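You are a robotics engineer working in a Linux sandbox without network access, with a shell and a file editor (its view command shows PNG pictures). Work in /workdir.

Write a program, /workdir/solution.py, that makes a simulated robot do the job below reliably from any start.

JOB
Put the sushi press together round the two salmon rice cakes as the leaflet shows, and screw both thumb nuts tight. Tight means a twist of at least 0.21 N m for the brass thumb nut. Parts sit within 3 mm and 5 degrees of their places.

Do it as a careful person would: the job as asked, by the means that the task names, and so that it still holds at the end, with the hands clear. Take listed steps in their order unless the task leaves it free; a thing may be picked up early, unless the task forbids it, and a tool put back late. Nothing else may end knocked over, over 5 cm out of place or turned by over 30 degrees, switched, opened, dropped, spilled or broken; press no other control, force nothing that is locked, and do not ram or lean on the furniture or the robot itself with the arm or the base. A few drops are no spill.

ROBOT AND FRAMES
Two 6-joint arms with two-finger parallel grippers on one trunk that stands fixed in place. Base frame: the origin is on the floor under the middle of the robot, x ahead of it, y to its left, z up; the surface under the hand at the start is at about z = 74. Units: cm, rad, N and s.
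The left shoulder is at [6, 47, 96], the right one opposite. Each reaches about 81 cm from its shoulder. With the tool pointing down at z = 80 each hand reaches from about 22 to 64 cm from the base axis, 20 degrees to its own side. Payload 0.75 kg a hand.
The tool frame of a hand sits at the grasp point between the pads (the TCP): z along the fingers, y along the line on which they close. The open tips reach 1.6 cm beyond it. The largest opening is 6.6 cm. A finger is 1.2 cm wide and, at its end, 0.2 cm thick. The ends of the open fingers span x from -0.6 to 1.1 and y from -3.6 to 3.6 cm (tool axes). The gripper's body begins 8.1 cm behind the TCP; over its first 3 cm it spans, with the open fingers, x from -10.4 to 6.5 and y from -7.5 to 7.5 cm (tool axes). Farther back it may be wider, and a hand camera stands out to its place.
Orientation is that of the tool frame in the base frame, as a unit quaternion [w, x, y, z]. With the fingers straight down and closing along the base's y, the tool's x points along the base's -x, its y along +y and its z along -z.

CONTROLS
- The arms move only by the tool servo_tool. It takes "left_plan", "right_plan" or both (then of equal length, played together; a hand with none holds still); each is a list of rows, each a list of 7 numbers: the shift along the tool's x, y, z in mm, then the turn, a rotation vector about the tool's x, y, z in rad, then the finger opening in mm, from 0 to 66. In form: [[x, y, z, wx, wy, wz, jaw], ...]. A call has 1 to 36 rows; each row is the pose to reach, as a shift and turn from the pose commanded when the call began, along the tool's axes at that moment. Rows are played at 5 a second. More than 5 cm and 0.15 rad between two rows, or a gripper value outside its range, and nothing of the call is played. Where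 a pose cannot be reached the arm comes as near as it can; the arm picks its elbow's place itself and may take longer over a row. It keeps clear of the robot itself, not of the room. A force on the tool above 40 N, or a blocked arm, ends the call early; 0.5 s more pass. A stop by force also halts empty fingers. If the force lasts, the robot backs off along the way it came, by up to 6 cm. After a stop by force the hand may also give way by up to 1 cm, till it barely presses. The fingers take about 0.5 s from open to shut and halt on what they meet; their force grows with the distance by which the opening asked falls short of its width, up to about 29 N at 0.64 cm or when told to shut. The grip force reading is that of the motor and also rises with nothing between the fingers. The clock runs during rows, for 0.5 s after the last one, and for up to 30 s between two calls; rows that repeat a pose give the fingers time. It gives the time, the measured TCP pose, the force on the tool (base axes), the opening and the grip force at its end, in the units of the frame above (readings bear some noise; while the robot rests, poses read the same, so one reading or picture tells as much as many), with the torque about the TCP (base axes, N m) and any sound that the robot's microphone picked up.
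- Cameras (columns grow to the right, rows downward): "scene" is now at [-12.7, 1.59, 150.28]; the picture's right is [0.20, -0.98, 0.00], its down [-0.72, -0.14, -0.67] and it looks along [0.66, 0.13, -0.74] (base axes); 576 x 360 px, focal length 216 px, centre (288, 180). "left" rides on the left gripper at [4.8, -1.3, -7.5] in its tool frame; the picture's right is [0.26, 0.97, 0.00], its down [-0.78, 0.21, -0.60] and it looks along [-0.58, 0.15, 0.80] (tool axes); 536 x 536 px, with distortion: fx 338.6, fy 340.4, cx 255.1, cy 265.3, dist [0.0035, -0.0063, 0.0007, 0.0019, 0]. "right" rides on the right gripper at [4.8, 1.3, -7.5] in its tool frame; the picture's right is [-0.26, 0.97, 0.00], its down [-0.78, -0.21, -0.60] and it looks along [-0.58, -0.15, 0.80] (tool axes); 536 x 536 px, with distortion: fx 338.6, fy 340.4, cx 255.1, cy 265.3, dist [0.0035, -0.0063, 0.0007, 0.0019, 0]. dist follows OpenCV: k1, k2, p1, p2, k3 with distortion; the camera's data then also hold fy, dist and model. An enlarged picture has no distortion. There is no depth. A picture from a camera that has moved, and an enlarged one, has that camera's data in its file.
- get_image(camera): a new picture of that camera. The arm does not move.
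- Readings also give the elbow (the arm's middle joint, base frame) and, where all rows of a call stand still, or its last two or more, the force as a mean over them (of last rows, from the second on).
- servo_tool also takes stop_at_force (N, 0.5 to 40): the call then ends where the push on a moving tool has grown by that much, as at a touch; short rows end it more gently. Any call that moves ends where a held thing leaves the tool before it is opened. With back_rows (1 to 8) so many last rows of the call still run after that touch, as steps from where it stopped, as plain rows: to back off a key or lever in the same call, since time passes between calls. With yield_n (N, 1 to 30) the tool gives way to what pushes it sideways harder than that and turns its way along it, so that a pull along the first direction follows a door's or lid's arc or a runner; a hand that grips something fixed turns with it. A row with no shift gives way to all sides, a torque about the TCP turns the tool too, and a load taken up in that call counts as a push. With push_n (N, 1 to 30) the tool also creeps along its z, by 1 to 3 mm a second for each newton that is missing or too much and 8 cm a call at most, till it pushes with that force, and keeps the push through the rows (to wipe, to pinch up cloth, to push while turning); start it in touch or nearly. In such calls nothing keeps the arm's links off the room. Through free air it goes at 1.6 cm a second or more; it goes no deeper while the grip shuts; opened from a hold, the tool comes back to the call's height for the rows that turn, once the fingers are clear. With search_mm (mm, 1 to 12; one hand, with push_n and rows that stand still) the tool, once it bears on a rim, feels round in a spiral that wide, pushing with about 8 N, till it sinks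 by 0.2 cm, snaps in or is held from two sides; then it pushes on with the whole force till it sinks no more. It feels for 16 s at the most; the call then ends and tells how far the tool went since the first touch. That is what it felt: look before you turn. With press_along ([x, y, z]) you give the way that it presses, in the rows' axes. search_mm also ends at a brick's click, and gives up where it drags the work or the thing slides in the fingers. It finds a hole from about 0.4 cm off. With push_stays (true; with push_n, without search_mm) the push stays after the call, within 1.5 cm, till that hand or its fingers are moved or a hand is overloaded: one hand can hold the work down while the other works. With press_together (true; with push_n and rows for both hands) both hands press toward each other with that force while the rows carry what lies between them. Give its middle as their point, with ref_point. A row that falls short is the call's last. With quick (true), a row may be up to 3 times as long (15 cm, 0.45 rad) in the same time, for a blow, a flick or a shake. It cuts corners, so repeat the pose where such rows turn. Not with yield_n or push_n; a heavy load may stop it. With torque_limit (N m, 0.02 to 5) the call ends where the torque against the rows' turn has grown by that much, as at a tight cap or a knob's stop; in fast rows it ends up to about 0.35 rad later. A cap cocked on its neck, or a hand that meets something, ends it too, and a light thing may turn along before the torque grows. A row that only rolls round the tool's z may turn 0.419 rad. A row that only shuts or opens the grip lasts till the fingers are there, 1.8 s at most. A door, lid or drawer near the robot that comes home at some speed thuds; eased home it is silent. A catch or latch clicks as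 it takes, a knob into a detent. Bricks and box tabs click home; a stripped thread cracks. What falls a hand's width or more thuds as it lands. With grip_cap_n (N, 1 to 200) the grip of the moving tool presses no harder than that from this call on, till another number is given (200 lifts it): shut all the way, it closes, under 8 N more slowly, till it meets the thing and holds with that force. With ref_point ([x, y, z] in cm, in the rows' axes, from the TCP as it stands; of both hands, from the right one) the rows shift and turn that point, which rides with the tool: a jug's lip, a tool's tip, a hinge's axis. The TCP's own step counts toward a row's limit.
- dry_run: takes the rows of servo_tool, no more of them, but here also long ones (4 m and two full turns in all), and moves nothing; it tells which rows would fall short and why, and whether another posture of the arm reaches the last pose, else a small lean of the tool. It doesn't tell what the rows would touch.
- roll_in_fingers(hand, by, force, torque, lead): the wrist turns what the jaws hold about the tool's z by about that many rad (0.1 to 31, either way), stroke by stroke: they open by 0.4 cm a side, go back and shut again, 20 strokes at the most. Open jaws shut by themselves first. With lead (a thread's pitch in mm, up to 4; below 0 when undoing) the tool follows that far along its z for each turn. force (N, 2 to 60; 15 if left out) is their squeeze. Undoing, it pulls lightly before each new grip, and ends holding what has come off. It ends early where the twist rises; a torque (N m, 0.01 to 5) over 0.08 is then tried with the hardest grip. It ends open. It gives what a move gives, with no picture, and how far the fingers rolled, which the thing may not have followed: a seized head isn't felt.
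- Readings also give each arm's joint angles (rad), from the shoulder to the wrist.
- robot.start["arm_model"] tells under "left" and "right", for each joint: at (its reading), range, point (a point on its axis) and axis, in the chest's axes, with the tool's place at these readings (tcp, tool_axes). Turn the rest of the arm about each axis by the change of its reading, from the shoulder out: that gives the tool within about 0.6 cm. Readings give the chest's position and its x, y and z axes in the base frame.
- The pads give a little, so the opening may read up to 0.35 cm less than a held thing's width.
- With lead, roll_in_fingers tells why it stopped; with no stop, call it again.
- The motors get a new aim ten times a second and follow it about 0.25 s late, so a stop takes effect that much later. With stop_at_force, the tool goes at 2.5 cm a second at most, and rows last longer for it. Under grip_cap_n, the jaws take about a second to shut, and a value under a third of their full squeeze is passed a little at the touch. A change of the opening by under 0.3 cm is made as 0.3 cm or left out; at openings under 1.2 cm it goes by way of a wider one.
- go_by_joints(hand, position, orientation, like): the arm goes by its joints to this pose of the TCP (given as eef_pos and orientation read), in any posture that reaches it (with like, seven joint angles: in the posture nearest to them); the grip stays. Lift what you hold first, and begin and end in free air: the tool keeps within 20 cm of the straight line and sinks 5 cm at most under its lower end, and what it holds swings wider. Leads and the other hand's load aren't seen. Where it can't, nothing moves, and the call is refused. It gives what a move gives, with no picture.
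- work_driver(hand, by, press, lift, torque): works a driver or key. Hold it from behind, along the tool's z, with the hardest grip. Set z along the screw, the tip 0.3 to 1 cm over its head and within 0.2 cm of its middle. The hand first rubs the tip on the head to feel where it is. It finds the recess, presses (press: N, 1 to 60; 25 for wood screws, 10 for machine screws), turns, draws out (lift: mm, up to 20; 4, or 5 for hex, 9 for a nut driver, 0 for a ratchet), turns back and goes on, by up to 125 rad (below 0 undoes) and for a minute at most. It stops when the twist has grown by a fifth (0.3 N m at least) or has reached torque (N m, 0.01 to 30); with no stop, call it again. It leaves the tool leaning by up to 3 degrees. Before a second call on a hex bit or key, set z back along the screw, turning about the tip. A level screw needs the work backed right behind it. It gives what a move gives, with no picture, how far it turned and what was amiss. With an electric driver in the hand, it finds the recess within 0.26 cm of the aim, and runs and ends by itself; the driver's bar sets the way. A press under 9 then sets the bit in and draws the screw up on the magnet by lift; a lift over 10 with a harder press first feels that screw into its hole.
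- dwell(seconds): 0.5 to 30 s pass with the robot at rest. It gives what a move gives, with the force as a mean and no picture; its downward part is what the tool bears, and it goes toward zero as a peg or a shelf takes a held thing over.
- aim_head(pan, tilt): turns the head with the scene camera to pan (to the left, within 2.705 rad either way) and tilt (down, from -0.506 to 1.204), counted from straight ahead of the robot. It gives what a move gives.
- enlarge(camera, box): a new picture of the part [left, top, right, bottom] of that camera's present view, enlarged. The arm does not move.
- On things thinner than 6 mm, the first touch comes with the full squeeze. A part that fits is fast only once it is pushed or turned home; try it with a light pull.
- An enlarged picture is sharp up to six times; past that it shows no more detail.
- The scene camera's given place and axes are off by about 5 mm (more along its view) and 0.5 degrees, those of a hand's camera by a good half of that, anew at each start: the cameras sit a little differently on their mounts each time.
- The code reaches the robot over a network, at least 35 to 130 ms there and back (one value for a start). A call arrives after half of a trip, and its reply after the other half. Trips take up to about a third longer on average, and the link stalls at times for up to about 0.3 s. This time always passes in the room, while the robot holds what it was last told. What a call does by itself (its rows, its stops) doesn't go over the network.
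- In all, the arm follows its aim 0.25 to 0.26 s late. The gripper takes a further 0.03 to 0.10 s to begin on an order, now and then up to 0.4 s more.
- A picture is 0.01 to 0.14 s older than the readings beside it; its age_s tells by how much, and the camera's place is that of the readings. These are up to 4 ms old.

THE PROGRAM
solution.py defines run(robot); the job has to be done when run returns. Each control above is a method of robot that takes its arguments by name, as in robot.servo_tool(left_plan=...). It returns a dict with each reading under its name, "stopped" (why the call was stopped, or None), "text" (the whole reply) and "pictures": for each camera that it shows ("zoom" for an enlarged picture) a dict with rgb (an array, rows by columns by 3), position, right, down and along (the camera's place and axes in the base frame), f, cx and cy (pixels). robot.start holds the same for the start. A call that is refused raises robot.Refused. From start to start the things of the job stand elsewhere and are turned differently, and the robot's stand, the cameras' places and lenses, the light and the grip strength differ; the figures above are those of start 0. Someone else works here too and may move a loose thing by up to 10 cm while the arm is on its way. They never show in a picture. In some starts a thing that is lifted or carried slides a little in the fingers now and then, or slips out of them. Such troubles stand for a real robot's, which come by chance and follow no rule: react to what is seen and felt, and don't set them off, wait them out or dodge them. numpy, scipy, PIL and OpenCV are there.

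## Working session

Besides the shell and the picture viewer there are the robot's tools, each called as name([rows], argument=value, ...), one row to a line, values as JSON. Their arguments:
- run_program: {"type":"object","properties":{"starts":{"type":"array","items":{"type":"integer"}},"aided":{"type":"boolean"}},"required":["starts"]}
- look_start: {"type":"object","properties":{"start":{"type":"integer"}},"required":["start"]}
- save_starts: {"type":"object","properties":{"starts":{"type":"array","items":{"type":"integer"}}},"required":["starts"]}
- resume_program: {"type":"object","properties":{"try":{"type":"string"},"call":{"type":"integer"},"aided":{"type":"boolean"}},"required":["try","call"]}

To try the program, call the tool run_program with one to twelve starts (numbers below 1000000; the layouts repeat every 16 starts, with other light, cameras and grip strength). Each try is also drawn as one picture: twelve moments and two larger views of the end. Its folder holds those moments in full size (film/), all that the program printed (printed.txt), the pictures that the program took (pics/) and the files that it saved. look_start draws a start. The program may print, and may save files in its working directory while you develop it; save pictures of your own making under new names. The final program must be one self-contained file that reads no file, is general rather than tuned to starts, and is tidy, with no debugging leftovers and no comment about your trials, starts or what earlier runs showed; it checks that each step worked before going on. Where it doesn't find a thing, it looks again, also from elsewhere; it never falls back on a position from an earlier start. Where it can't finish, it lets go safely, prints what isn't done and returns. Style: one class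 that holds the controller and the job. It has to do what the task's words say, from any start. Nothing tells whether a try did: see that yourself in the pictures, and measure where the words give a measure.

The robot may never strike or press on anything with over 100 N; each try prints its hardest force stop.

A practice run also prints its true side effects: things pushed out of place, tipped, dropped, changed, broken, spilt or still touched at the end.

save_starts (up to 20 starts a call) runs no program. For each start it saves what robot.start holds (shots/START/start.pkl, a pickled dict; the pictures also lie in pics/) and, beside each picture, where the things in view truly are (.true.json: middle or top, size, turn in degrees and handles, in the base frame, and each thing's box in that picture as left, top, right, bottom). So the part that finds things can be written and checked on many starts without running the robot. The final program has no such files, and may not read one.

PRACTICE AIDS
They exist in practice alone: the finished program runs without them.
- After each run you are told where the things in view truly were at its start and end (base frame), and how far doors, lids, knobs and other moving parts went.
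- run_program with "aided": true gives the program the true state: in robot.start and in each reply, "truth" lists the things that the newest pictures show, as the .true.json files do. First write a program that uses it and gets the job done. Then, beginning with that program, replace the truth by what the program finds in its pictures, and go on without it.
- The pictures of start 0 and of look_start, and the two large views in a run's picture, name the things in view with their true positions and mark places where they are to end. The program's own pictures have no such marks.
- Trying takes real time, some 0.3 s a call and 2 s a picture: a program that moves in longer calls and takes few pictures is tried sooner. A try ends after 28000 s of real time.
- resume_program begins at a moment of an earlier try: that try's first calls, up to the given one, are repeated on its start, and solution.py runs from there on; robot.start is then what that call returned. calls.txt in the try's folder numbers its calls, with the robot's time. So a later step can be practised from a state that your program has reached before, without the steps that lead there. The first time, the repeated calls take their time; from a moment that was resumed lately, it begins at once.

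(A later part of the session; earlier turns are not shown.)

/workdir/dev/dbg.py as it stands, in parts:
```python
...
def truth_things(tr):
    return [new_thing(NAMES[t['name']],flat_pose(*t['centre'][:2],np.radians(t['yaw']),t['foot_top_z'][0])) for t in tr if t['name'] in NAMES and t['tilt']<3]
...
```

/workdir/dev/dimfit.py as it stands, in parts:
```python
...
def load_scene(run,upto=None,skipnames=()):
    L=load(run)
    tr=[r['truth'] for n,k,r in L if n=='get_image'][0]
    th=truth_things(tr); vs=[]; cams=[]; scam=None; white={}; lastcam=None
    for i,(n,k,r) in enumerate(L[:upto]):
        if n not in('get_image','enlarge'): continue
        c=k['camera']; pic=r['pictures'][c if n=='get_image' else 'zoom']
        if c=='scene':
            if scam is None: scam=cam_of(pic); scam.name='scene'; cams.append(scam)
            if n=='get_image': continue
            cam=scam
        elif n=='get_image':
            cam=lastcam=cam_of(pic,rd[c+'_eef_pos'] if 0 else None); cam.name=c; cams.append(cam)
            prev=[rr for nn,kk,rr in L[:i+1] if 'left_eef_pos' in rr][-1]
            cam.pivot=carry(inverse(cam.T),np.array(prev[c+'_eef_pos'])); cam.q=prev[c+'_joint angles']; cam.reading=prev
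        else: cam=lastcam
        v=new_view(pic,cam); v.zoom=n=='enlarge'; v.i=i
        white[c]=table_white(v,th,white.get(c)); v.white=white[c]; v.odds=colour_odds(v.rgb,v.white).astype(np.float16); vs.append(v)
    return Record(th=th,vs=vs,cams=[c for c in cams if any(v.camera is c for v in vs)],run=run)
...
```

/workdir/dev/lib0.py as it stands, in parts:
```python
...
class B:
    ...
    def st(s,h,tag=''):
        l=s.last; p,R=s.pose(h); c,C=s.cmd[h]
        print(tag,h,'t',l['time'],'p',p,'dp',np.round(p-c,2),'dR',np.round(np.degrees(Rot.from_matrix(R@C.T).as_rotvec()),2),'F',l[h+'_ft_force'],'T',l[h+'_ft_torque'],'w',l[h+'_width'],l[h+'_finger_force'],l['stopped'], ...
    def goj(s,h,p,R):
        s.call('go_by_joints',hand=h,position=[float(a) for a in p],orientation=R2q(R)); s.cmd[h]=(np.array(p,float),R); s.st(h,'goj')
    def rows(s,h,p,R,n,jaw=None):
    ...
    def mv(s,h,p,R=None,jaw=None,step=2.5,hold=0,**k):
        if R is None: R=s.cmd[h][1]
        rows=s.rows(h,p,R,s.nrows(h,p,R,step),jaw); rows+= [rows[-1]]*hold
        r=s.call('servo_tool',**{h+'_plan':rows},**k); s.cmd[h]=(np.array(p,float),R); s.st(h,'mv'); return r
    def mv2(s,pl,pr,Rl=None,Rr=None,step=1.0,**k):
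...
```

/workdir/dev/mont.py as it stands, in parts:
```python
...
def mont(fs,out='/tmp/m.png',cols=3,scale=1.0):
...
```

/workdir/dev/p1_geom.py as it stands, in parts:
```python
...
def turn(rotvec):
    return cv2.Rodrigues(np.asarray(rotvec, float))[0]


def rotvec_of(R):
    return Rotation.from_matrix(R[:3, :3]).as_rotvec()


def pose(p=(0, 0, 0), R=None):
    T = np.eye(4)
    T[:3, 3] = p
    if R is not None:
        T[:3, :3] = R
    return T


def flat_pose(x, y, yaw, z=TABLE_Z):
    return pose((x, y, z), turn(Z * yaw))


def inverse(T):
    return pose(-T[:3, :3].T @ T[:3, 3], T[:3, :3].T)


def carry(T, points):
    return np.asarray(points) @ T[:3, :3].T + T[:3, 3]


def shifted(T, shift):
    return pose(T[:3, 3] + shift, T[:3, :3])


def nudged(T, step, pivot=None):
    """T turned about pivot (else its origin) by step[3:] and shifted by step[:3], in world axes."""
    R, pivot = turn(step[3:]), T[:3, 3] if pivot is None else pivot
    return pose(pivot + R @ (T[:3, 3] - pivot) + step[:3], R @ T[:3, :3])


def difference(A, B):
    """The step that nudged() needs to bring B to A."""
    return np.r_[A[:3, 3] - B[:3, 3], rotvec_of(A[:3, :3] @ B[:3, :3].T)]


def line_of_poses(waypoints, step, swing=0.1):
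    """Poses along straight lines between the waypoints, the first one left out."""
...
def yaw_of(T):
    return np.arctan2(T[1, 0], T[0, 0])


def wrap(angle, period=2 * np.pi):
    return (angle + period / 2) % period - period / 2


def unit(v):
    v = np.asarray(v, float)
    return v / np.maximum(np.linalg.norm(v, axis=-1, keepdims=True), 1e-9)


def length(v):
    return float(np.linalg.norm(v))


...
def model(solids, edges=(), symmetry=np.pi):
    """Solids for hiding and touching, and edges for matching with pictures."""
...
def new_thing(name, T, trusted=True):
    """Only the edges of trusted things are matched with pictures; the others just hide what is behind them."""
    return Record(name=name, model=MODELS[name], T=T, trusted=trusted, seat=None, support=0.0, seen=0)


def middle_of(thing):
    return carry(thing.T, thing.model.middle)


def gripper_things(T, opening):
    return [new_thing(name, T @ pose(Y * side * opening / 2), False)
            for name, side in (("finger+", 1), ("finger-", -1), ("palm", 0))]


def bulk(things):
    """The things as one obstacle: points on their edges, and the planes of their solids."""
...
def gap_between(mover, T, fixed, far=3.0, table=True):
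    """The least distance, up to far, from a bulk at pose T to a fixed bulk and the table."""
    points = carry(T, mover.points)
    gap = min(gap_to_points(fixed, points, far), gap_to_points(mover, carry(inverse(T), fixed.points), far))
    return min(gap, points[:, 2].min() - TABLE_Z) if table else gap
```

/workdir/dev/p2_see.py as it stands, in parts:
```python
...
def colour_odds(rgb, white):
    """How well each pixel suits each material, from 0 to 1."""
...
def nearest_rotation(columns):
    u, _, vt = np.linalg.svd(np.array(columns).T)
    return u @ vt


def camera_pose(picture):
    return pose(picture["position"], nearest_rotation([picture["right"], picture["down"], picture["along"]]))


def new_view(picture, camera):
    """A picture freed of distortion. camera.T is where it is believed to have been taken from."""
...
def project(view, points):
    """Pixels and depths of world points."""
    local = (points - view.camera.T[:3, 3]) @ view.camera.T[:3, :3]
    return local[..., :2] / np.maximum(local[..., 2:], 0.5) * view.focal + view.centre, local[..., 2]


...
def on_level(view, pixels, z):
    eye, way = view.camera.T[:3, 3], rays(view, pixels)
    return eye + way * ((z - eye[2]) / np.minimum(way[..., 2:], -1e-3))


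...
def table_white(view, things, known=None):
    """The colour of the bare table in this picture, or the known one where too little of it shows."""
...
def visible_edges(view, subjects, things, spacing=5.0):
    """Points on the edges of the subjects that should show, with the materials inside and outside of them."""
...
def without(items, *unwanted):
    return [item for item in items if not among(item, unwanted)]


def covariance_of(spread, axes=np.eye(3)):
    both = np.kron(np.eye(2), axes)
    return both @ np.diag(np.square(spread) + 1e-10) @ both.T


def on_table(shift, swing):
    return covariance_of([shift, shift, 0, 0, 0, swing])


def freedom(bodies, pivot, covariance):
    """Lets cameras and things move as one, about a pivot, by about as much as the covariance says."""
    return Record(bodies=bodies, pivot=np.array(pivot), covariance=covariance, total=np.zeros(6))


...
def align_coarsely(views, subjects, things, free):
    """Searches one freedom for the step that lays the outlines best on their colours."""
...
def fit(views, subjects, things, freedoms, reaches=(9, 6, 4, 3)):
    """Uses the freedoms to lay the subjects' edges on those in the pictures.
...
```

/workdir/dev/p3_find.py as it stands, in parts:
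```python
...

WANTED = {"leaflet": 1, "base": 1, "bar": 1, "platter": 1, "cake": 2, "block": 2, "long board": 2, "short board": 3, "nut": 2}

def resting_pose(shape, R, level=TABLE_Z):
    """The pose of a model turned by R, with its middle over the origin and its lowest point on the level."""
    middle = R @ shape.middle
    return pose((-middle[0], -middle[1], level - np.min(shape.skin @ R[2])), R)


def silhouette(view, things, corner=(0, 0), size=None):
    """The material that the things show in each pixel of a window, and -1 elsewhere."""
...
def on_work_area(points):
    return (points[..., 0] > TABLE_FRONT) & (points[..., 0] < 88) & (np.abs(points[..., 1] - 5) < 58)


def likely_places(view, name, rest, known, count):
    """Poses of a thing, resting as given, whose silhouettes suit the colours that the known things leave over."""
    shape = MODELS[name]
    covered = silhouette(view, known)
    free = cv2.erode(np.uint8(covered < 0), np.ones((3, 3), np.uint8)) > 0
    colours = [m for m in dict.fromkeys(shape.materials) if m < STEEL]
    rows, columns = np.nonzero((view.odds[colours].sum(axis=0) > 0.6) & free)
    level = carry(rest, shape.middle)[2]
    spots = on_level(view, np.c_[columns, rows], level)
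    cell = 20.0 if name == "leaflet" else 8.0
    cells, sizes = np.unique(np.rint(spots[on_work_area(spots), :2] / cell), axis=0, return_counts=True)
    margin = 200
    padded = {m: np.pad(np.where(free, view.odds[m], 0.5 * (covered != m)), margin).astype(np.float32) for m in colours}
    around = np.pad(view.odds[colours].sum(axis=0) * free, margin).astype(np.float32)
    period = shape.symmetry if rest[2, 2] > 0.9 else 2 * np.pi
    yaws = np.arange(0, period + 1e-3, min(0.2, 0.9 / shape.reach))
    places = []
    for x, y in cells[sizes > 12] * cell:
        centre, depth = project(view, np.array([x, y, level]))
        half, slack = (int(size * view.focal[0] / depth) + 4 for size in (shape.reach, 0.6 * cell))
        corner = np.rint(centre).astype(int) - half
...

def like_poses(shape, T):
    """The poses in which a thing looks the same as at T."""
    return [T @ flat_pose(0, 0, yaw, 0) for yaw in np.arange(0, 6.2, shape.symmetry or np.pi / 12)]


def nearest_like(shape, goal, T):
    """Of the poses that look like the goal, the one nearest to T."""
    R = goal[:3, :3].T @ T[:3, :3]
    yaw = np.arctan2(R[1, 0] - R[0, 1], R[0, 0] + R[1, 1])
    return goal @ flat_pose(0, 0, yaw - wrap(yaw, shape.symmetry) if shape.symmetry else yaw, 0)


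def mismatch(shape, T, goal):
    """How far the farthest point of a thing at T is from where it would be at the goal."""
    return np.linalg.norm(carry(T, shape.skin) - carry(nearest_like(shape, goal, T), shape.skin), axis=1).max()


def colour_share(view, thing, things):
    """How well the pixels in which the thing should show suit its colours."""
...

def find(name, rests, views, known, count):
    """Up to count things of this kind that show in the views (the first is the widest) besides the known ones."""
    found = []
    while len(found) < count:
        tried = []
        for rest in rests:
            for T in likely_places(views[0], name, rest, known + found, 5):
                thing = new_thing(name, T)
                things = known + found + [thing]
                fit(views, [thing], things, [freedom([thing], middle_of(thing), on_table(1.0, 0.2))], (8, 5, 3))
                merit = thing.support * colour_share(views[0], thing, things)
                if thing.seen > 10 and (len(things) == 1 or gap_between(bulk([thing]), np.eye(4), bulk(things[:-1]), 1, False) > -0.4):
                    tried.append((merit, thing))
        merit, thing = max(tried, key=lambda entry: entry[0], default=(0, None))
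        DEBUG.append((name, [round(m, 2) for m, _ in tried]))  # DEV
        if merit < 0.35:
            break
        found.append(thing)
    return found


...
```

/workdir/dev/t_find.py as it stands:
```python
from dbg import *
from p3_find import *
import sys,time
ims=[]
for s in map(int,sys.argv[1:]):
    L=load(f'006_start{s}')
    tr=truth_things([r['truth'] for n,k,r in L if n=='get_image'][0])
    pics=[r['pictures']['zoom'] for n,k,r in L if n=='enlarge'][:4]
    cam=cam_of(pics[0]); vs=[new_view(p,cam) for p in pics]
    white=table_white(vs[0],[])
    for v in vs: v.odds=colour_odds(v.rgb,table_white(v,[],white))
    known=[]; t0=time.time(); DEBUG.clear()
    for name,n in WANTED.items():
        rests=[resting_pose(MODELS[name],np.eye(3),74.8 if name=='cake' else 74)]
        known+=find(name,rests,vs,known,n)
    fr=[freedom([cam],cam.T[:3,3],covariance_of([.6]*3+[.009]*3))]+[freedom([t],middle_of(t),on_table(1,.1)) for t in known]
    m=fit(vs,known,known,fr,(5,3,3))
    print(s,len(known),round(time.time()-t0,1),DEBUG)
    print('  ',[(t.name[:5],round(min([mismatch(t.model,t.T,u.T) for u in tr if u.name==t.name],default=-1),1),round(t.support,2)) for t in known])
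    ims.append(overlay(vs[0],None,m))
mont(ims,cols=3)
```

View /tmp/m.png

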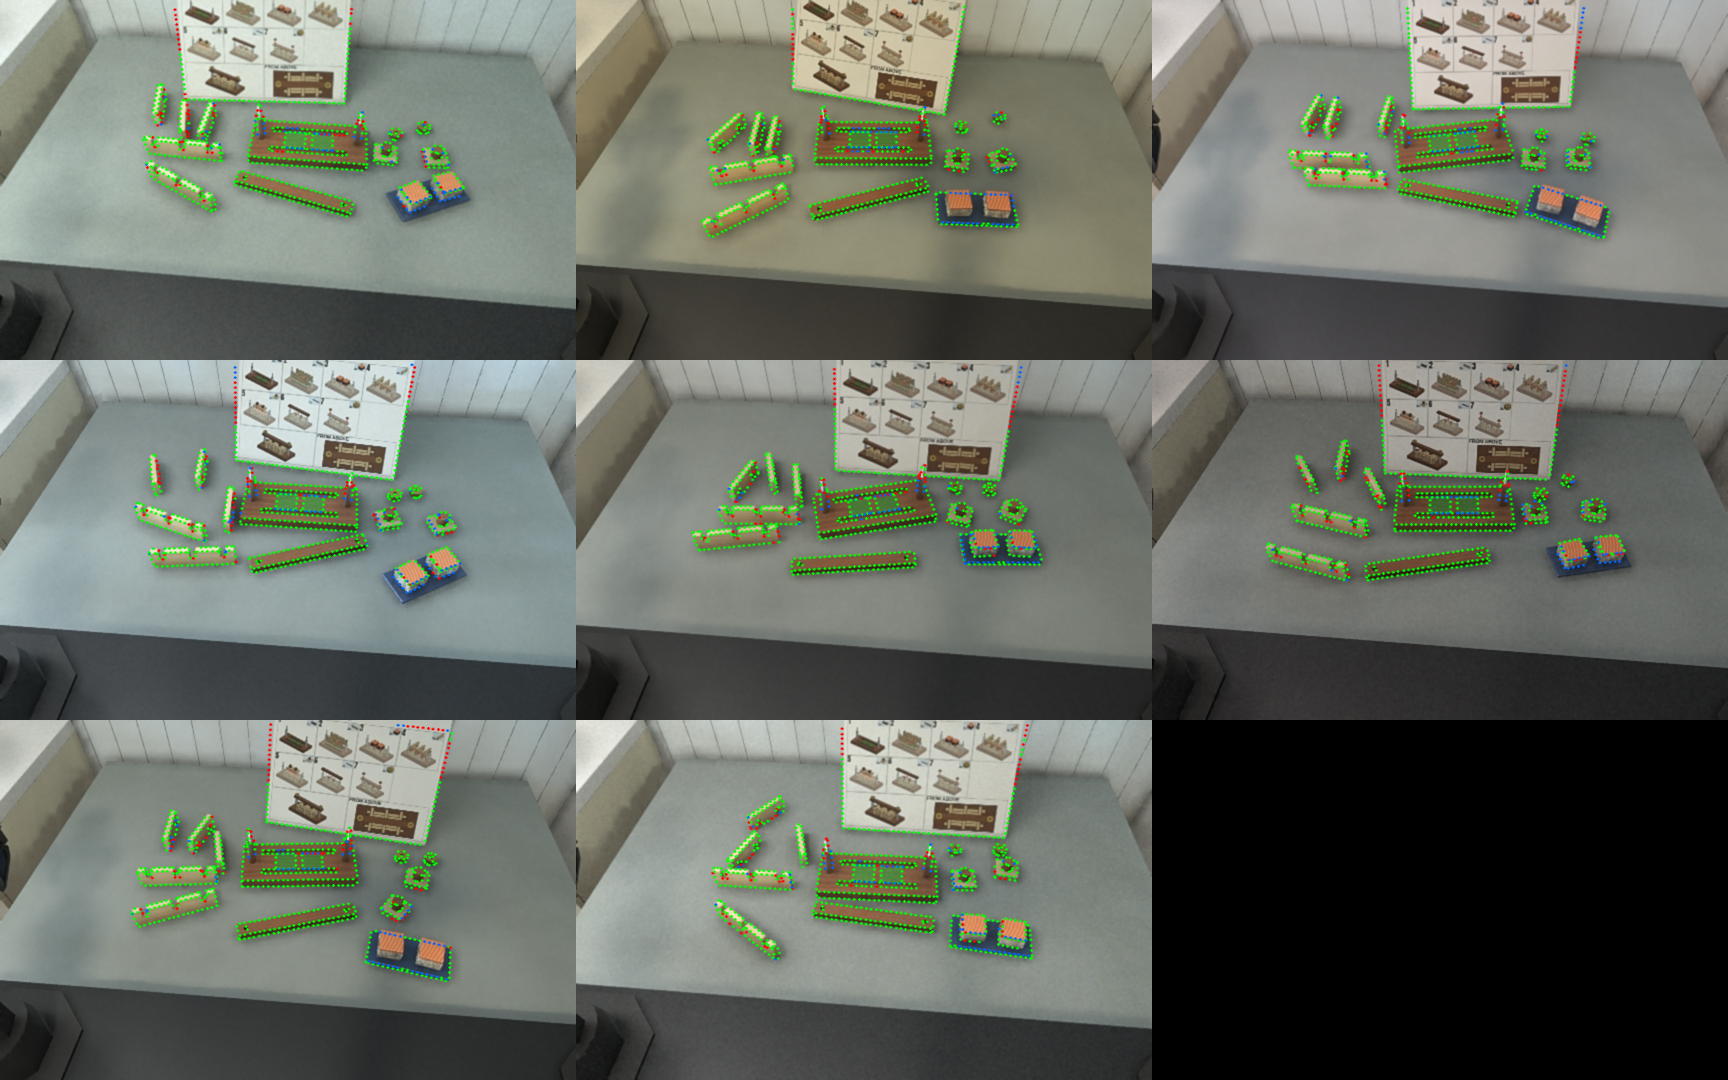

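```bash
cd /workdir/dev; export OMP_NUM_THREADS=1 OPENBLAS_NUM_THREADS=1
python3 - <<'EOF'
s=open('p3_find.py').read()
a=s.index('def likely_places'); b=s.index('def like_poses')
s=s[:a]+'''def reduced(view, factor):
    odds = view.odds[:, factor // 2::factor, factor // 2::factor]
    return Record(camera=view.camera, focal=view.focal / factor, centre=(view.centre - factor // 2) / factor,
                  size=np.array(odds.shape[:0:-1]), odds=odds)


def likely_places(view, name, rest, known, count):
    """Poses of a thing, resting as given, whose silhouettes suit the colours that the known things leave over."""
    shape = MODELS[name]
    view = reduced(view, 1 + int(shape.reach / 8))
    colours = [m for m in dict.fromkeys(shape.materials) if m < STEEL]
    covered = silhouette(view, known)
    spare = {m: view.odds[m] * (1 - cv2.dilate(np.uint8(covered == m), np.ones((3, 3), np.uint8))) for m in colours}
    rows, columns = np.nonzero(spare[colours[-1]] > 0.6)
    level = carry(rest, shape.middle)[2]
    spots, cell = on_level(view, np.c_[columns, rows], level), max(8.0, 0.8 * shape.reach)
    cells, sizes = np.unique(np.rint(spots[on_work_area(spots), :2] / cell), axis=0, return_counts=True)
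    margin = 200
    inner = {m: np.pad(np.maximum(spare[m], np.float32(0.4) * (covered >= 0)), margin) for m in colours}
    outer = np.pad(sum(spare.values()), margin)
    yaws = np.arange(0, (shape.symmetry if rest[2, 2] > 0.9 else 2 * np.pi) + 1e-3, min(0.2, 0.9 / shape.reach))
    places = []
    for x, y in cells[sizes > 8] * cell:
        centre, depth = project(view, np.array([x, y, level]))
        half, slack = (int(size * view.focal[0] / depth) + 4 for size in (shape.reach, 0.55 * cell))
        corner = np.rint(centre).astype(int) - half
        left, top = corner - slack + margin
        window = np.s_[top:top + 2 * (half + slack) + 1, left:left + 2 * (half + slack) + 1]
        if min(left, top) < 0 or outer[window].shape != (2 * (half + slack) + 1,) * 2:
            continue
        for yaw in yaws:
            T = flat_pose(x, y, yaw, 0) @ rest
            drawn = silhouette(view, [new_thing(name, T)], corner, (2 * half + 1,) * 2)
            rim = np.float32(cv2.dilate(np.uint8(drawn >= 0), np.ones((7, 7), np.uint8)) & (drawn < 0))
            score = sum(cv2.matchTemplate(inner[m][window], np.float32(drawn == m), cv2.TM_CCORR) for m in colours)
            score /= max(1, np.isin(drawn, colours).sum())
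            score -= 0.5 * cv2.matchTemplate(outer[window], rim, cv2.TM_CCORR) / rim.sum()
            _, best, _, at = cv2.minMaxLoc(score)
            spot = on_level(view, centre + at - slack, level)
            if best > 0.42 and on_work_area(spot):
                places.append((best, shifted(T, spot - (x, y, level))))
    chosen = []
    for _, T in sorted(places, key=lambda place: -place[0]):
        if len(chosen) < count and all(mismatch(shape, T, other) > 2 for other in chosen):
            chosen.append(T)
    return chosen


'''+s[b:]
s=s.replace('"platter": 1, "cake": 2,','"cake": 2, "platter": 1,')
a=s.index('def find(');
s=s[:a]+'''def overlaps(thing, others):
    return bool(others) and gap_between(bulk([thing]), np.eye(4), bulk(others), 1, False) < -0.4


def find(name, rests, views, known, count):
    """Up to count things of this kind that show in the views (the first is the widest) besides the known ones."""
    found = []
    while len(found) < count:
        tried = []
        for rest in rests:
            for T in likely_places(views[0], name, rest, known + found, 4):
                thing = new_thing(name, T)
                things = known + found + [thing]
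                fit(views, [thing], things, [freedom([thing], middle_of(thing), on_table(1.0, 0.2))], (8, 5, 3))
                if thing.seen > 10 and not overlaps(thing, known + found):
                    tried.append((thing.support * colour_share(views[0], thing, things), thing))
        merit, thing = max(tried, key=lambda entry: entry[0], default=(0, None))
        DEBUG.append((name, [round(float(m), 2) for m, _ in tried]))  # DEV
        if merit < 0.5:
            break
        found.append(thing)
    return found


DEBUG = []  # DEV
'''
open('p3_find.py','w').write(s)
EOF
rm p3_arm.py
cat > p4_arm.py <<'EOF'
from p3_find import *  # DEV
# ---------------------------------------------------------------- arms

HANDS = ("left", "right")
JOINTS = [0, 1, 3, 4, 5, 6]
ARM_LINK, WRIST_TO_TOOL, FARTHEST = 30.3, 20.0, 59.3
JOINT_STIFFNESS = np.array([55.0, 65.0, 70.0, 20.0, 40.0, 10.0])  # N m a radian


def new_arm(start, hand):
    """An arm's six moving joints, and what is believed about it.

    .error holds the offsets of the joint readings and a remaining step of the tool; .doubt is its covariance.
    """
    description, chest = start["arm_model"][hand], np.array(start["chest position"])
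    at, limits, points, axes = (np.array(description[key], float)[JOINTS] for key in ("at", "range", "point", "axis"))
    return Record(name=hand, side=1 if hand == "left" else -1, at=at, limits=limits, points=points + chest, axes=unit(axes),
                  tool=pose(description["tcp"] + chest, nearest_rotation(description["tool_axes"])),
                  shoulder=points[1] + chest, q=at, command=None, jaw=FULL_OPENING, width=FULL_OPENING, error=np.zeros(12),
                  doubt=np.diag(np.square([0.012, 0.015, 0.025, 0.035, 0.035, 0.05, 0.6, 0.6, 0.2, 0.003, 0.003, 0.003])),
                  mount=inverse(pose_in(start, hand)) @ camera_pose(start["pictures"][hand]), load=None, hold=None)


def pose_in(reply, hand):
    return pose(reply[hand + "_eef_pos"], Rotation.from_quat(np.roll(reply[hand + "_orientation"], -1)).as_matrix())


def forward(arm, q):
    """The tool's pose at these joint angles, and its Jacobian (shift, then turn)."""
    R, p, axes, points = np.eye(3), np.zeros(3), np.empty((6, 3)), np.empty((6, 3))
    for j in range(6):
        axes[j], points[j] = R @ arm.axes[j], R @ arm.points[j] + p
        R = R @ turn(arm.axes[j] * (q[j] - arm.at[j]))
        p = points[j] - R @ arm.points[j]
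    T = pose(p, R) @ arm.tool
    return T, np.c_[np.cross(axes, T[:3, 3] - points), axes].T


def joints_for(arm, T, q):
    """Joint angles near q that put the tool at T, and how far (cm) they miss it."""
    scale = np.array([1, 1, 1, 20, 20, 20.0])
    for _ in range(30):
        reached, J = forward(arm, q)
        miss = difference(T, reached) * scale
        if length(miss) < 0.003:
            break
        J = J * scale[:, None]
        step = np.linalg.solve(J.T @ J + 0.3 * np.eye(6), J.T @ miss)
        q = np.clip(q + step / max(1.0, np.abs(step).max() / 0.4), *arm.limits.T)
    return q, length(miss)


def tool_of(arm):
    """Where the tool is believed to be in truth."""
    return nudged(forward(arm, arm.q + arm.error[:6])[0], arm.error[6:])


def readings_for(arm, T, q):
    """The joint readings near q at which the tool is truly at T."""
    true, miss = joints_for(arm, nudged(T, -arm.error[6:]), q + arm.error[:6])
    return true - arm.error[:6], miss


def friction_band(arm, q):
    """Middle and half width of the band in which each joint comes to rest, counted from its command."""
    beyond = length((wrist_of(forward(arm, q)[0]) - arm.shoulder)[:2]) - 45
    return (np.array([0, 17.5 + 0.33 * beyond, 6, 0, 0, 0]) / 1000, np.array([2.5, 11.5 + 0.15 * beyond, 5.5, 1, 1.5, 1]) / 1000)


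def error_gain(arm):
    return np.hstack([forward(arm, arm.q + arm.error[:6])[1], np.eye(6)])


def add_doubt(arm, shift, swing):
    arm.doubt[6:, 6:] += covariance_of([shift] * 3 + [swing] * 3)


def hand_freedom(arm, bodies):
    gain = error_gain(arm)
    return freedom(bodies, tool_of(arm)[:3, 3], gain @ arm.doubt @ gain.T)


def learn_from(arm, free):
    """Shares out what a fit found about the tool's pose among the arm's errors."""
    share = arm.doubt @ error_gain(arm).T @ np.linalg.inv(free.covariance)
    arm.error = arm.error + share @ free.total
    arm.doubt = arm.doubt - share @ (free.covariance - free.remaining) @ share.T
    add_doubt(arm, 0.04, 0.002)


def wrist_of(T):
    return T[..., :3, 3] - WRIST_TO_TOOL * T[..., :3, 2]


def strain(arm, T, headroom=0.0):
    """A cost for stretching and twisting to the tool poses T; infinite where they are out of reach."""
    line = wrist_of(T) - arm.shoulder
    distance = np.linalg.norm(line, axis=-1)
    stretch = np.maximum(distance, np.linalg.norm(line + Z * headroom, axis=-1))
    across = unit(np.cross(Z, line))
    sag = np.sqrt(np.maximum(ARM_LINK ** 2 - distance ** 2 / 4, 0))[..., None]
    forearm = unit(line / 2 - sag * np.cross(unit(line), across))
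    bend = np.arccos(np.clip(np.sum(forearm * T[..., :3, 2], axis=-1), -1, 1))
    hinge = unit(np.cross(forearm, T[..., :3, 2]))
    roll, twist = (np.arccos(np.clip(np.sum(hinge * axis, axis=-1), -1, 1)) for axis in (across, T[..., :3, 1]))
    cost = (np.maximum(stretch - 53, 0) / 3.5) ** 2 + (twist / 1.7) ** 4 + (roll / 1.3) ** 4 + (np.maximum(0.6 - bend, 0) / 0.2) ** 2
    possible = (stretch < FARTHEST) & (np.linalg.norm(line[..., :2], axis=-1) > 17)
    return np.where(possible & (twist < 2.6) & (roll < 2.0) & (bend > 0.2) & (bend < 2.05), cost, np.inf)


def within_reach(arm, T):
    """T, drawn level toward the shoulder as far as the arm's length demands."""
    line = wrist_of(T) - arm.shoulder
    spare = np.sqrt((FARTHEST - 0.3) ** 2 - line[2] ** 2) - length(line[:2])
    return shifted(T, min(spare, 0) * unit(line * [1, 1, 0]))


def arm_things(arm):
    return gripper_things(tool_of(arm), arm.width)
EOF
cat > p5_plan.py <<'EOF'
from p4_arm import *  # DEV
# ---------------------------------------------------------------- planning

PAD = np.array([0.37, 0, 1.25])
LOOK_BACK = 9.0


def new_seat(name, x, y, z, yaw, entry):
    """Where a part belongs on the base, and how far above that it first meets something."""
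    return Record(name=name, local=pose((x, y, z), turn(Z * yaw)), entry=entry)


BOARD_TOP = GROOVE_FLOOR + LONG_HEIGHT
SEATS = ([new_seat("long board", 0, y, GROOVE_FLOOR, 0, BASE_TOP - GROOVE_FLOOR) for y in (GROOVE_Y, -GROOVE_Y)]
         + [new_seat("cake", x, 0, BASE_TOP, 0, BOARD_TOP - BASE_TOP) for x in (-LEAF_X, LEAF_X)]
         + [new_seat("short board", x, 0, BASE_TOP, np.pi / 2, BOARD_TOP - BASE_TOP) for x in (0, SLOT_X, -SLOT_X)]
         + [new_seat("block", x, 0, BASE_TOP + CAKE_HEIGHT, 0, BOARD_TOP - BASE_TOP - CAKE_HEIGHT) for x in (-LEAF_X, LEAF_X)]
         + [new_seat("bar", 0, 0, POST_SHOULDER, 0, STUD_TOP - POST_SHOULDER)]
         + [new_seat("nut", x, 0, POST_SHOULDER + BAR_HEIGHT, 0, STUD_TOP - POST_SHOULDER - BAR_HEIGHT) for x in (POST_X, -POST_X)])


def tool_pose(point, heading, tilt=0.0, pad=PAD):
    """The tool with its pads at the point, closing across the heading and leaning back from it by tilt."""
    R = turn(Z * heading) @ turn(-Y * tilt) @ np.diag([-1.0, 1, -1])
    return pose(point - R @ pad, R)


def new_grips(width, spots, headings, tilts, tilt_cost=1.0, pad=PAD):
    """Ways to hold a thing, in its own frame. A spot is (along the heading, height, cost)."""
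    return [Record(T=tool_pose(np.array([along * np.cos(heading), along * np.sin(heading), height]), heading, tilt, pad),
                   width=width, cost=cost + tilt_cost * (tilt / 0.45) ** 2)
            for along, height, cost in spots for heading in headings for tilt in tilts]


def headings(count):
    return np.arange(count) * 2 * np.pi / count


TILTS = np.arange(-0.3, 0.8, 0.1)
GRIPS = {
    "long board": new_grips(BOARD_THICKNESS, [(0, 1.85, 0), (-2.2, 3.1, 0.6), (2.2, 3.1, 0.8)], headings(2), TILTS),
    "short board": new_grips(BOARD_THICKNESS, [(0, 3.2, 0), (-1.4, 3.2, 0.6), (-2.8, 3.2, 2)], headings(2), TILTS),
    "cake": new_grips(CAKE_SIDE, [(0, 1.7, 0), (0.5, 1.9, 0.5)], headings(4), TILTS),
    "block": new_grips(2 * KNOB_RADIUS, [(0, 2.3, 0)], headings(12), TILTS[3:]),
    "bar": new_grips(BAR_WIDTH, [(0, 0.8, 0), (-1.5, 0.8, 1)], headings(2), TILTS),
    "nut": new_grips(2 * NUT_RADIUS, [(0, 0.9, 0)], headings(24), np.arange(0, 0.95, 0.1), 0.5),
}
TURNING_GRIPS = new_grips(2 * NUT_RADIUS, [(0, 0.65, 0)], headings(24), [0.0], pad=PAD * Z)
POST_GRIPS = new_grips(2 * POST_RADIUS, [(0, 5.5, 0)], headings(24), np.arange(0.4, 0.85, 0.1), 0.3)


def grips_for(seat):
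    return TURNING_GRIPS if seat.name == "nut" else GRIPS[seat.name]


def grip_strains(arm, grips, poses, headroom):
    """For each pose of a thing (rows) and each grip on it (columns), the cost to the arm."""
    return strain(arm, np.asarray(poses)[:, None] @ np.array([grip.T for grip in grips]), headroom)


def grip_costs(grips):
    return np.array([grip.cost for grip in grips])


def open_width(grip):
    return min(grip.width + 1.8, FULL_OPENING)


def gripper_bulk(opening):
    return bulk(gripper_things(np.eye(4), opening))


def tightness(gap, wanted):
    """A cost for passing closer than wanted; infinite for touching."""
    return np.inf if gap < 0.1 else 4 * max(0, 1 - gap / wanted) ** 2


def best_way(arms, thing, goals, extra, grips, others, headroom, drop=0.0):
    """The cheapest arm, grip and goal for moving a thing, or None. extra is a cost for each goal."""
    costs = np.array([grip_strains(arm, grips, [thing.T], 3.0) + grip_strains(arm, grips, goals, headroom)
                      + grip_costs(grips) + np.reshape(extra, (-1, 1)) for arm in arms])
    fixed, best, taking = bulk(others), None, {}
    opened, eased = gripper_bulk(open_width(grips[0])), gripper_bulk(grips[0].width + 0.5)
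    for index in np.argsort(costs, axis=None)[:400]:
        a, g, k = np.unravel_index(index, costs.shape)
        cost = costs[a, g, k]
        if cost >= (best.cost if best else np.inf):
            break
        if k not in taking:
            T = thing.T @ grips[k].T
            taking[k] = tightness(min(gap_between(opened, T @ pose(-Z * back), fixed, 1.0, False) for back in (0, 2, 4)), 1.0)
            taking[k] += tightness(carry(T, opened.points)[:, 2].min() - TABLE_Z, 0.3)
        cost += taking[k]
        if cost < (best.cost if best else np.inf):
            cost += tightness(gap_between(eased, shifted(goals[g] @ grips[k].T, Z * drop), fixed, 0.7, False), 0.7)
        if cost < (best.cost if best else np.inf):
            best = Record(cost=cost, arm=arms[a], grip=grips[k], goal=goals[g], thing=thing)
    return best


def free_spots(name, others, room, yaws):
    """Upright poses on the table that leave room round a thing."""
    fixed, body = bulk(others), bulk([new_thing(name, np.eye(4))])
    spots = [flat_pose(x, y, yaw) for x in np.arange(28, 60, 4.0) for y in np.arange(-48, 57, 4.0) for yaw in yaws]
    return [T for T in spots if carry(T, body.points)[:, 0].min() > TABLE_FRONT + 3
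            and gap_between(body, T, fixed, room, False) >= room]


def onward_costs(arms, grips, spots, goals, headroom):
    """For each spot, the least cost of taking a thing from there to one of the goals."""
    return np.min([(grip_strains(arm, grips, spots, 3.0) + grip_strains(arm, grips, goals, headroom).min(axis=0)
                    + grip_costs(grips)).min(axis=1) for arm in arms], axis=0)


def station_costs(arms, stations):
    """How hard the whole job is with the base at each of these poses."""
    total = 0
    for seat in SEATS:
        grips = grips_for(seat)
        costs = [(grip_strains(arm, grips, stations @ seat.local, seat.entry + 2) + grip_costs(grips)).min(axis=1) for arm in arms]
        left_handed = "board" in seat.name
        if seat.name not in ("nut", "bar"):
            costs[left_handed] = costs[left_handed] + 4
        total = total + np.minimum(np.min(costs, axis=0), 50)
    return total


def slide_to(start, station, body, fixed):
    """Poses along which the base can slide to the station, or None."""
    whole, least = difference(station, start), min(1.2, gap_between(body, start, fixed, 2, False) - 0.3)
    if gap_between(body, station, fixed, 2, False) < 1.8:
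        return None
    for across, swing in ((0.5, 0.5), (0, 0), (1, 1), (1, 0), (0, 1)):
        path = line_of_poses([start, nudged(start, whole * [0.5, across, 0, 0, 0, swing]), station], 1.0, 0.05)
        if all(gap_between(body, T, fixed, 2, False) >= least for T in path):
            return path
    return None


def best_slide(arms, base, others):
    """The slide to the station where both hands reach the press best, and its cost."""
    yaw = wrap(yaw_of(base.T) + np.pi / 2, np.pi)
    stations = np.array([flat_pose(x, y, yaw_of(base.T) - yaw + lean) for x in np.arange(31, 50, 2.0)
                         for y in np.arange(-4, 14, 1.5) for lean in (-0.5, -0.25, 0, 0.25, 0.5)])
    costs = station_costs(arms, stations) + 0.15 * np.linalg.norm(stations[:, :2, 3] - base.T[:2, 3], axis=1)
    body, fixed = bulk([new_thing("base", np.eye(4))]), bulk(others)
    for i in np.argsort(costs):
        if carry(stations[i], body.points)[:, 0].min() > TABLE_FRONT + 2:
            path = slide_to(base.T, stations[i], body, fixed)
            if path:
                return path, costs[i]
    return None, np.inf


def route(arm, start, end, mover, fixed, margin=2.2):
    """Waypoints for the tool: up, across at the lowest height that is clear, and down."""
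    middle = nudged(start, difference(end, start) / 2)
    neutral = tool_pose(middle[:3, 3], np.arctan2(*(middle[:3, 3] - arm.shoulder)[1::-1]), 0.2, np.zeros(3))
    lowest, best = max(start[2, 3], end[2, 3]), (-np.inf, None)
    for level in np.arange(lowest, max(lowest + 1, 104), 2.0):
        up, down = (within_reach(arm, shifted(T, Z * (level - T[2, 3]))) for T in (start, end))
        for via in (middle, neutral):
            across = [up, within_reach(arm, shifted(via, Z * (level - via[2, 3]))), down]
            poses = [up] + line_of_poses(across, 2.0)
            if np.isinf(strain(arm, np.array(poses[1:-1] or [down]))).any():
                continue
            gap = min(gap_between(mover, T, fixed, margin) for T in poses)
            if gap > best[0]:
                best = gap, across
            break
        if best[0] >= margin:
            break
    if best[0] < 0.3:
        raise RuntimeError(f"the {arm.name} hand has no clear way")
    return [start, *best[1], end]


def watching_poses(arm, target):
    """Tool poses from which the arm's camera sees the target above its fingers."""
    sight = unit([-0.22, 0, 0.975])
    for azimuth, tilt in product(np.radians([30, 50, 70, 90, 110]), (0.5, 0.7, 0.9)):
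        yield tool_pose(target, arm.side * -azimuth, tilt, arm.mount[:3, 3] + 33 * sight)
EOF
cat > p6_job.py <<'EOF'
from p5_plan import *  # DEV
# ---------------------------------------------------------------- the job

SURVEY_AREAS = [(22, 84, -45, 58), (22, 80, 8, 58), (24, 72, -18, 28), (22, 80, -42, -2)]
CAKE_GRIP, FULL_GRIP = 3.5, 200
THREAD_PITCH, NUT_TORQUE = 1.25, 0.3
EARLY_RELEASE = {"short board": 0.6}


class SushiPressJob:
    def __init__(self, robot):
        self.robot = robot
        self.arms = [new_arm(robot.start, hand) for hand in HANDS]
        self.head = Record(T=None, white=None)
        self.things = []
        self.take_readings(robot.start)

    # ------------------------------------------------------------ moving

    def call(self, control, **arguments):
        reply = getattr(self.robot, control)(**arguments)
        if "left_eef_pos" in reply:
            self.take_readings(reply)
        return reply

    def take_readings(self, reply):
        for arm in self.arms:
            before = forward(arm, arm.q)[0]
            T = pose_in(reply, arm.name)
            arm.q = joints_for(arm, T, np.array(reply[arm.name + "_joint angles"])[JOINTS])[0]
            arm.width = reply[arm.name + "_width"]
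            arm.wrench = np.r_[reply[arm.name + "_ft_force"], reply[arm.name + "_ft_torque"]]
            step = difference(T, before)
            travel = np.sqrt(length(step[:3]) + 15 * length(step[3:]))
            add_doubt(arm, 0.03 * travel, 0.001 * travel)
            if arm.load is not None:
                arm.load.T = tool_of(arm) @ arm.hold

    @staticmethod
    def recover_command(arm):
        """Works out the commanded pose from the motors' torque, after a call that left it unknown."""
        J = forward(arm, arm.q)[1] * np.array([0.01] * 3 + [1] * 3)[:, None]
        middle = friction_band(arm, arm.q)[0]
        arm.command = forward(arm, arm.q - 0.8 * middle - J.T @ arm.wrench / JOINT_STIFFNESS * [1, 1, 1, 0, 0, 0])[0]

    @staticmethod
    def commands_for(arm, path, wound):
        """Poses to command so that the tool, which trails by its joints' friction, follows the path."""
        q = arm.q
        lag = q - joints_for(arm, arm.command, q)[0]
        commands = []
        for T in path:
            middle, half = friction_band(arm, q)
            if not wound:
                lag = np.clip(lag, middle - half - 0.002, middle + half + 0.002)
            aim, miss = readings_for(arm, T, q)
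            if miss > 1.5:
                raise RuntimeError(f"the {arm.name} hand cannot reach")
            edge = middle - np.sign(aim - q) * half
            wanted = np.where(aim > q, np.minimum(lag, edge), np.maximum(lag, edge))
            lag, q = lag + np.clip(np.abs(aim - q) / 0.002, 0, 1) * (wanted - lag), aim
            commands.append(forward(arm, q - lag)[0])
        return commands

    def send(self, arms, commands, **options):
        """Plays lists of commanded poses, one list an arm and all of one length."""
        rows, previous = [], [arm.command for arm in arms]
        for poses in zip(*commands):
            steps = [difference(T, before) for T, before in zip(poses, previous)]
            count = 1 + int(max(max(length(step[:3]) / 4.5, length(step[3:]) / 0.14) for step in steps))
            rows += [[nudged(T, step * (i + 1) / count) for T, step in zip(previous, steps)] for i in range(count)]
            previous = poses
        for first in range(0, len(rows), 36):
            plans = {}
            for i, arm in enumerate(arms):
                relative = [inverse(arm.command) @ row[i] for row in rows[first:first + 36]]
                plans[arm.name + "_plan"] = [[*map(float, 10 * T[:3, 3]), *map(float, rotvec_of(T)), 10.0 * arm.jaw]
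                                             for T in relative]
            reply = self.call("servo_tool", **plans, **options)
            for arm, T in zip(arms, rows[first:first + 36][-1]):
                arm.command = T
            if reply["stopped"]:
                for arm in arms:
                    self.recover_command(arm)
                raise RuntimeError(reply["stopped"])

    def follow(self, arms, paths, wound=False):
        count = max(map(len, paths))
        self.send(arms, [self.commands_for(arm, path + path[-1:] * (count - len(path)), wound) for arm, path in zip(arms, paths)])

    def move(self, arm, *waypoints, step=2.0):
        self.follow([arm], [line_of_poses([tool_of(arm), *waypoints], step) + [waypoints[-1]]])

    def settle(self, arm, T, tolerance=0.06, slack=0.0):
        """Corrects the tool until it reads within tolerance of T. Its height may be off by slack more."""
        for _ in range(7):
            now = tool_of(arm)
            aim = shifted(T, Z * np.clip(now[2, 3] - T[2, 3], -slack, slack))
            off = difference(aim, now)
            if max(length(off[:3]), 8 * length(off[3:])) < tolerance:
                return True
            self.follow([arm], [line_of_poses([now, aim], 1.0)], wound=True)
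        return False

    def set_jaw(self, arm, opening, **options):
        arm.jaw = min(opening, FULL_OPENING)
        self.send([arm], [[arm.command] * 4], **options)

    def other(self, arm):
        return without(self.arms, arm)[0]

    def moving_bulk(self, arm):
        load = [] if arm.load is None else [new_thing(arm.load.name, arm.hold)]
        return bulk(gripper_things(np.eye(4), arm.width if load else max(arm.width, arm.jaw)) + load)

    def travel(self, arm, T, margin=2.2):
        fixed = bulk(without(self.things, arm.load) + arm_things(self.other(arm)))
        waypoints = route(arm, tool_of(arm), T, self.moving_bulk(arm), fixed, margin)
        self.move(arm, *waypoints[1:], step=3.0 if arm.load is None else 2.0)

    def park(self, arm):
        home = tool_pose(np.array([26, 52 * arm.side, 101]), 0)
        if length(difference(home, tool_of(arm))[:3]) > 5:
            self.travel(arm, home)
            self.set_jaw(arm, FULL_OPENING)

    def lower(self, arm, T, step=0.3, patience=3):
        """Goes down to T in small corrected steps, and gives the height that is left where something stops it."""
        stalls = 0
        while stalls < patience:
            left = tool_of(arm)[2, 3] - T[2, 3]
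            if left < 0.08:
                break
            self.follow([arm], [[shifted(T, Z * max(0, left - step))]], wound=True)
            progress = left - tool_of(arm)[2, 3] + T[2, 3]
            stalls = stalls + 1 if progress < 0.3 * min(step, left) else 0
        return tool_of(arm)[2, 3] - T[2, 3]

    # ------------------------------------------------------------ looking

    def picture(self, owner, camera, things, target=None):
        """A view from the head or an arm; with target points, enlarged round them."""
        name = getattr(owner, "name", "scene")
        if target is None:
            picture = self.call("get_image", camera=name)["pictures"][name]
        else:
            lens = new_view(self.robot.start["pictures"][name], camera)
            pixels = project(lens, target)[0]
            half = np.maximum(np.ptp(pixels, axis=0) / 2, lens.size / 12)
            middle = np.clip((pixels.min(axis=0) + pixels.max(axis=0)) / 2, lens.size / 12, lens.size * 11 / 12)
            box = np.r_[np.maximum(middle - half, 0), np.minimum(middle + half, lens.size)]
            picture = self.call("enlarge", camera=name, box=[int(value) for value in box])["pictures"]["zoom"]
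        view = new_view(picture, camera)
        owner.white = table_white(view, things, owner.white)
        view.odds = colour_odds(view.rgb, owner.white)
        return view

    def calibrate_mount(self, arm):
        """Finds where the hand's camera truly sits, from the fingertips in its picture."""
        arm.white = None
        T = tool_of(arm)
        camera, fingers = Record(T=T @ arm.mount), arm_things(arm)[:2]
        view = self.picture(arm, camera, fingers)
        free = freedom([camera], camera.T[:3, 3], covariance_of([0.2, 0.2, 0.45, 0.005, 0.005, 0.005], camera.T[:3, :3]))
        align_coarsely([view], fingers, fingers, free)
        fit([view], fingers, fingers, [free], (12, 8, 5, 4))
        if min(finger.support for finger in fingers) > 0.6:
            arm.mount = inverse(T) @ camera.T

    @property
    def base(self):
        return next(thing for thing in self.things if thing.name == "base")

    def riders(self):
        return [thing for thing in self.things if thing.seat is not None]

    def loose(self):
        return [thing for thing in self.things if thing.seat is None and thing.name != "base"]

    def table_freedoms(self, subjects, shift, swing):
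        groups = [[thing] + (self.riders() if thing.name == "base" else []) for thing in subjects if thing.seat is None]
        return [freedom(group, middle_of(group[0]), on_table(shift, swing)) for group in groups]

    def survey(self):
        """Finds all things with the head camera, the hands out of its way."""
        for arm in self.arms:
            self.park(arm)
        views = [self.picture(self.head, self.head, self.things, np.array(list(product(area[:2], area[2:], (TABLE_Z, 82)))))
                 for area in SURVEY_AREAS]
        first = not self.things
        if not first:
            fit(views, self.things, self.things, self.table_freedoms(self.things, 0.5, 0.05))
            self.things = [thing for thing in self.things if thing.support > 0.6 or thing.seat is not None]
        for name, count in WANTED.items():
            missing = count - sum(thing.name == name for thing in self.things)
            levels = [TABLE_Z + 0.8] if name == "cake" else [TABLE_Z]
            self.things += find(name, [resting_pose(MODELS[name], np.eye(3), level) for level in levels], views, self.things, missing)
        if first:
            head = freedom([self.head], self.head.T[:3, 3], covariance_of([0.6] * 3 + [0.009] * 3))
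            fit(views, self.things, self.things, [head] + self.table_freedoms(self.things, 1.0, 0.1), (5, 3, 3))

    def look(self, arm, part=None, spread=None, helpers=False):
        """Fits the arm's error and the things near to what its camera sees; with helpers, the other cameras too.

        part may be off by spread: along the tool's axes if it is held, else along the world's.
        """
        arms = [arm, self.other(arm)] if helpers else [arm]
        hands = {a.name: arm_things(a) for a in self.arms}
        everything = self.things + hands["left"] + hands["right"]
        target = None if part is None else middle_of(part) + (part.model.reach + 3) * np.r_[np.eye(3), -np.eye(3)]
        views, hand_freedoms = [], []
        for a in arms:
            camera = Record(T=tool_of(a) @ a.mount)
            views.append(self.picture(a, camera, everything, None if a is arm else target))
            hand_freedoms.append(hand_freedom(a, [camera] + hands[a.name] + [a.load] * (a.load is not None)))
        subjects = [thing for thing in self.things if thing.trusted and length(middle_of(thing) - tool_of(arm)[:3, 3]) < 35]
        standing = without(subjects, part)
        for view, free in zip(views, hand_freedoms):
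            if np.trace(free.covariance[:3, :3]) > 0.15 ** 2:
                align_coarsely([view], standing, everything, free)
        if helpers:
            views.append(self.picture(self.head, self.head, everything, target))
        freedoms = hand_freedoms + self.table_freedoms(standing, 0.15, 0.015)
        if part is not None:
            held = part is arm.load
            fit(views, standing, everything, freedoms, (9, 5))
            free = freedom([part], carry(tool_of(arm), PAD) if held else middle_of(part),
                           covariance_of(spread, tool_of(arm)[:3, :3] if held else np.eye(3)))
            if max(spread[:3]) > 0.15:
                align_coarsely(views, [part], everything, free)
            freedoms.append(free)
        fit(views, subjects, everything, freedoms)
        for a, free in zip(arms, hand_freedoms):
            learn_from(a, free)
        if arm.load is not None:
            arm.hold = inverse(tool_of(arm)) @ arm.load.T

    def watch_from_aside(self, arm, part):
        """Brings the arm to where its camera sees most of the part."""
        worker = arm_things(self.other(arm))
        fixed, mover, best = bulk(self.things + worker), gripper_bulk(FULL_OPENING), (-np.inf, None)
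        for T in watching_poses(arm, middle_of(part) - Z):
            if gap_between(mover, T, fixed, 4) >= 4:
                lens = new_view(self.robot.start["pictures"][arm.name], Record(T=T @ arm.mount))
                shown = visible_edges(lens, [part], self.things + worker, 1.0).outline.sum()
                best = max(best, (np.log(1 + shown) - 0.1 * strain(arm, T), T), key=lambda entry: entry[0])
        if best[1] is None:
            raise RuntimeError("no place to watch from")
        self.travel(arm, best[1], 3.5)

    # ------------------------------------------------------------ handling

    def approach(self, arm, thing, grip):
        """Brings the open fingers before the thing, looking at it twice on the way."""
        self.travel(arm, within_reach(arm, thing.T @ grip @ pose((1.5, 0, -LOOK_BACK))))
        for back in (4.0, None):
            self.look(arm)
            if thing.support < 0.55 or thing.seen < 10:
                raise RuntimeError(f"the {thing.name} is not where it was")
            if back:
                self.move(arm, thing.T @ grip @ pose(-Z * back))

    def take(self, arm, thing, grip):
        self.approach(arm, thing, grip.T)
        T = thing.T @ grip.T
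        self.set_jaw(arm, open_width(grip))
        self.move(arm, T @ pose(-Z * 2), T @ pose(-Z * 0.5), step=1.0)
        self.settle(arm, T @ pose(-Z * 0.5), 0.15, 0.3)
        if self.lower(arm, T) > 0.35:
            raise RuntimeError(f"the fingers met something above the {thing.name}")
        self.settle(arm, T, 0.1, 0.1)
        hold = inverse(tool_of(arm)) @ thing.T
        self.set_jaw(arm, 0, grip_cap_n=CAKE_GRIP if thing.name == "cake" else FULL_GRIP)
        self.set_jaw(arm, 0)
        if not grip.width - 0.5 < arm.width < grip.width + 0.3:
            raise RuntimeError(f"the grip on the {thing.name} failed")
        arm.load, arm.hold = thing, pose(hold[:3, 3] * [1, 0, 1], hold[:3, :3])
        self.move(arm, shifted(tool_of(arm), Z * 1.5), step=1.0)

    def aim_for(self, arm, goal, height=0.0):
        """The tool's pose that has the held part this high above the goal."""
        return shifted(nearest_like(arm.load.model, goal, arm.load.T) @ inverse(arm.hold), Z * height)

    def let_go(self, arm):
        arm.load = None
        self.set_jaw(arm, arm.width + 0.8)
        self.move(arm, within_reach(arm, tool_of(arm) @ pose(-Z * 0.1)), step=1.0)

    def back_off(self, arm, height=4.0):
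        self.move(arm, within_reach(arm, shifted(tool_of(arm), Z * height)), step=1.0)

    def put_down(self, way):
        """Moves a thing to a free spot on the table."""
        arm, thing = way.arm, way.thing
        self.take(arm, thing, way.grip)
        self.travel(arm, shifted(way.goal @ inverse(arm.hold), Z * 2.5))
        self.look(arm, thing, [0.3, 0.1, 0.3, 0.03, 0.08, 0.03])
        self.lower(arm, self.aim_for(arm, way.goal, -0.6), 0.4, 2)
        self.let_go(arm)
        thing.T = flat_pose(*thing.T[:2, 3], yaw_of(thing.T))
        self.back_off(arm)

    def goal_of(self, seat):
        return self.base.T @ seat.local

    def line_up(self, arm, seat, height):
        """Brings the held part over its seat by what the cameras see."""
        for _ in range(4):
            self.settle(arm, self.aim_for(arm, self.goal_of(seat), height), 0.05, 0.2)
            self.look(arm, arm.load, [0.1, 0.05, 0.1, 0.01, 0.02, 0.01], helpers=True)
            if arm.load.support < 0.5:
                raise RuntimeError(f"the {seat.name} is not in the fingers as it was")
            off = difference(self.aim_for(arm, self.goal_of(seat), height), tool_of(arm))
            if length(off[:2]) < 0.1 and abs(off[2]) < 0.35 and length(off[3:]) < 0.015:
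                return

    def fit_part(self, way, seat):
        arm, part = way.arm, way.thing
        self.take(arm, part, way.grip)
        self.travel(arm, shifted(way.goal @ inverse(arm.hold), Z * (seat.entry + 2.5)))
        self.watch_from_aside(self.other(arm), part)
        self.look(arm, part, [0.4, 0.1, 0.4, 0.04, 0.12, 0.06], helpers=True)
        self.line_up(arm, seat, seat.entry + 0.6)
        if seat.name == "nut":
            return self.screw_down(arm, seat)
        if seat.name in ("cake", "short board"):
            self.lower(arm, self.aim_for(arm, self.goal_of(seat), seat.entry - 0.5))
            self.line_up(arm, seat, seat.entry - 0.5)
        left = self.lower(arm, self.aim_for(arm, self.goal_of(seat), EARLY_RELEASE.get(seat.name, 0)))
        self.look(arm, part, [0.1, 0.05, 0.1, 0.02, 0.03, 0.01], helpers=True)
        self.note("left", left)  # DEV
        self.let_go(arm)
        self.back_off(arm)
        self.set_jaw(arm, FULL_OPENING)
        part.T = nearest_like(part.model, self.goal_of(seat), part.T)
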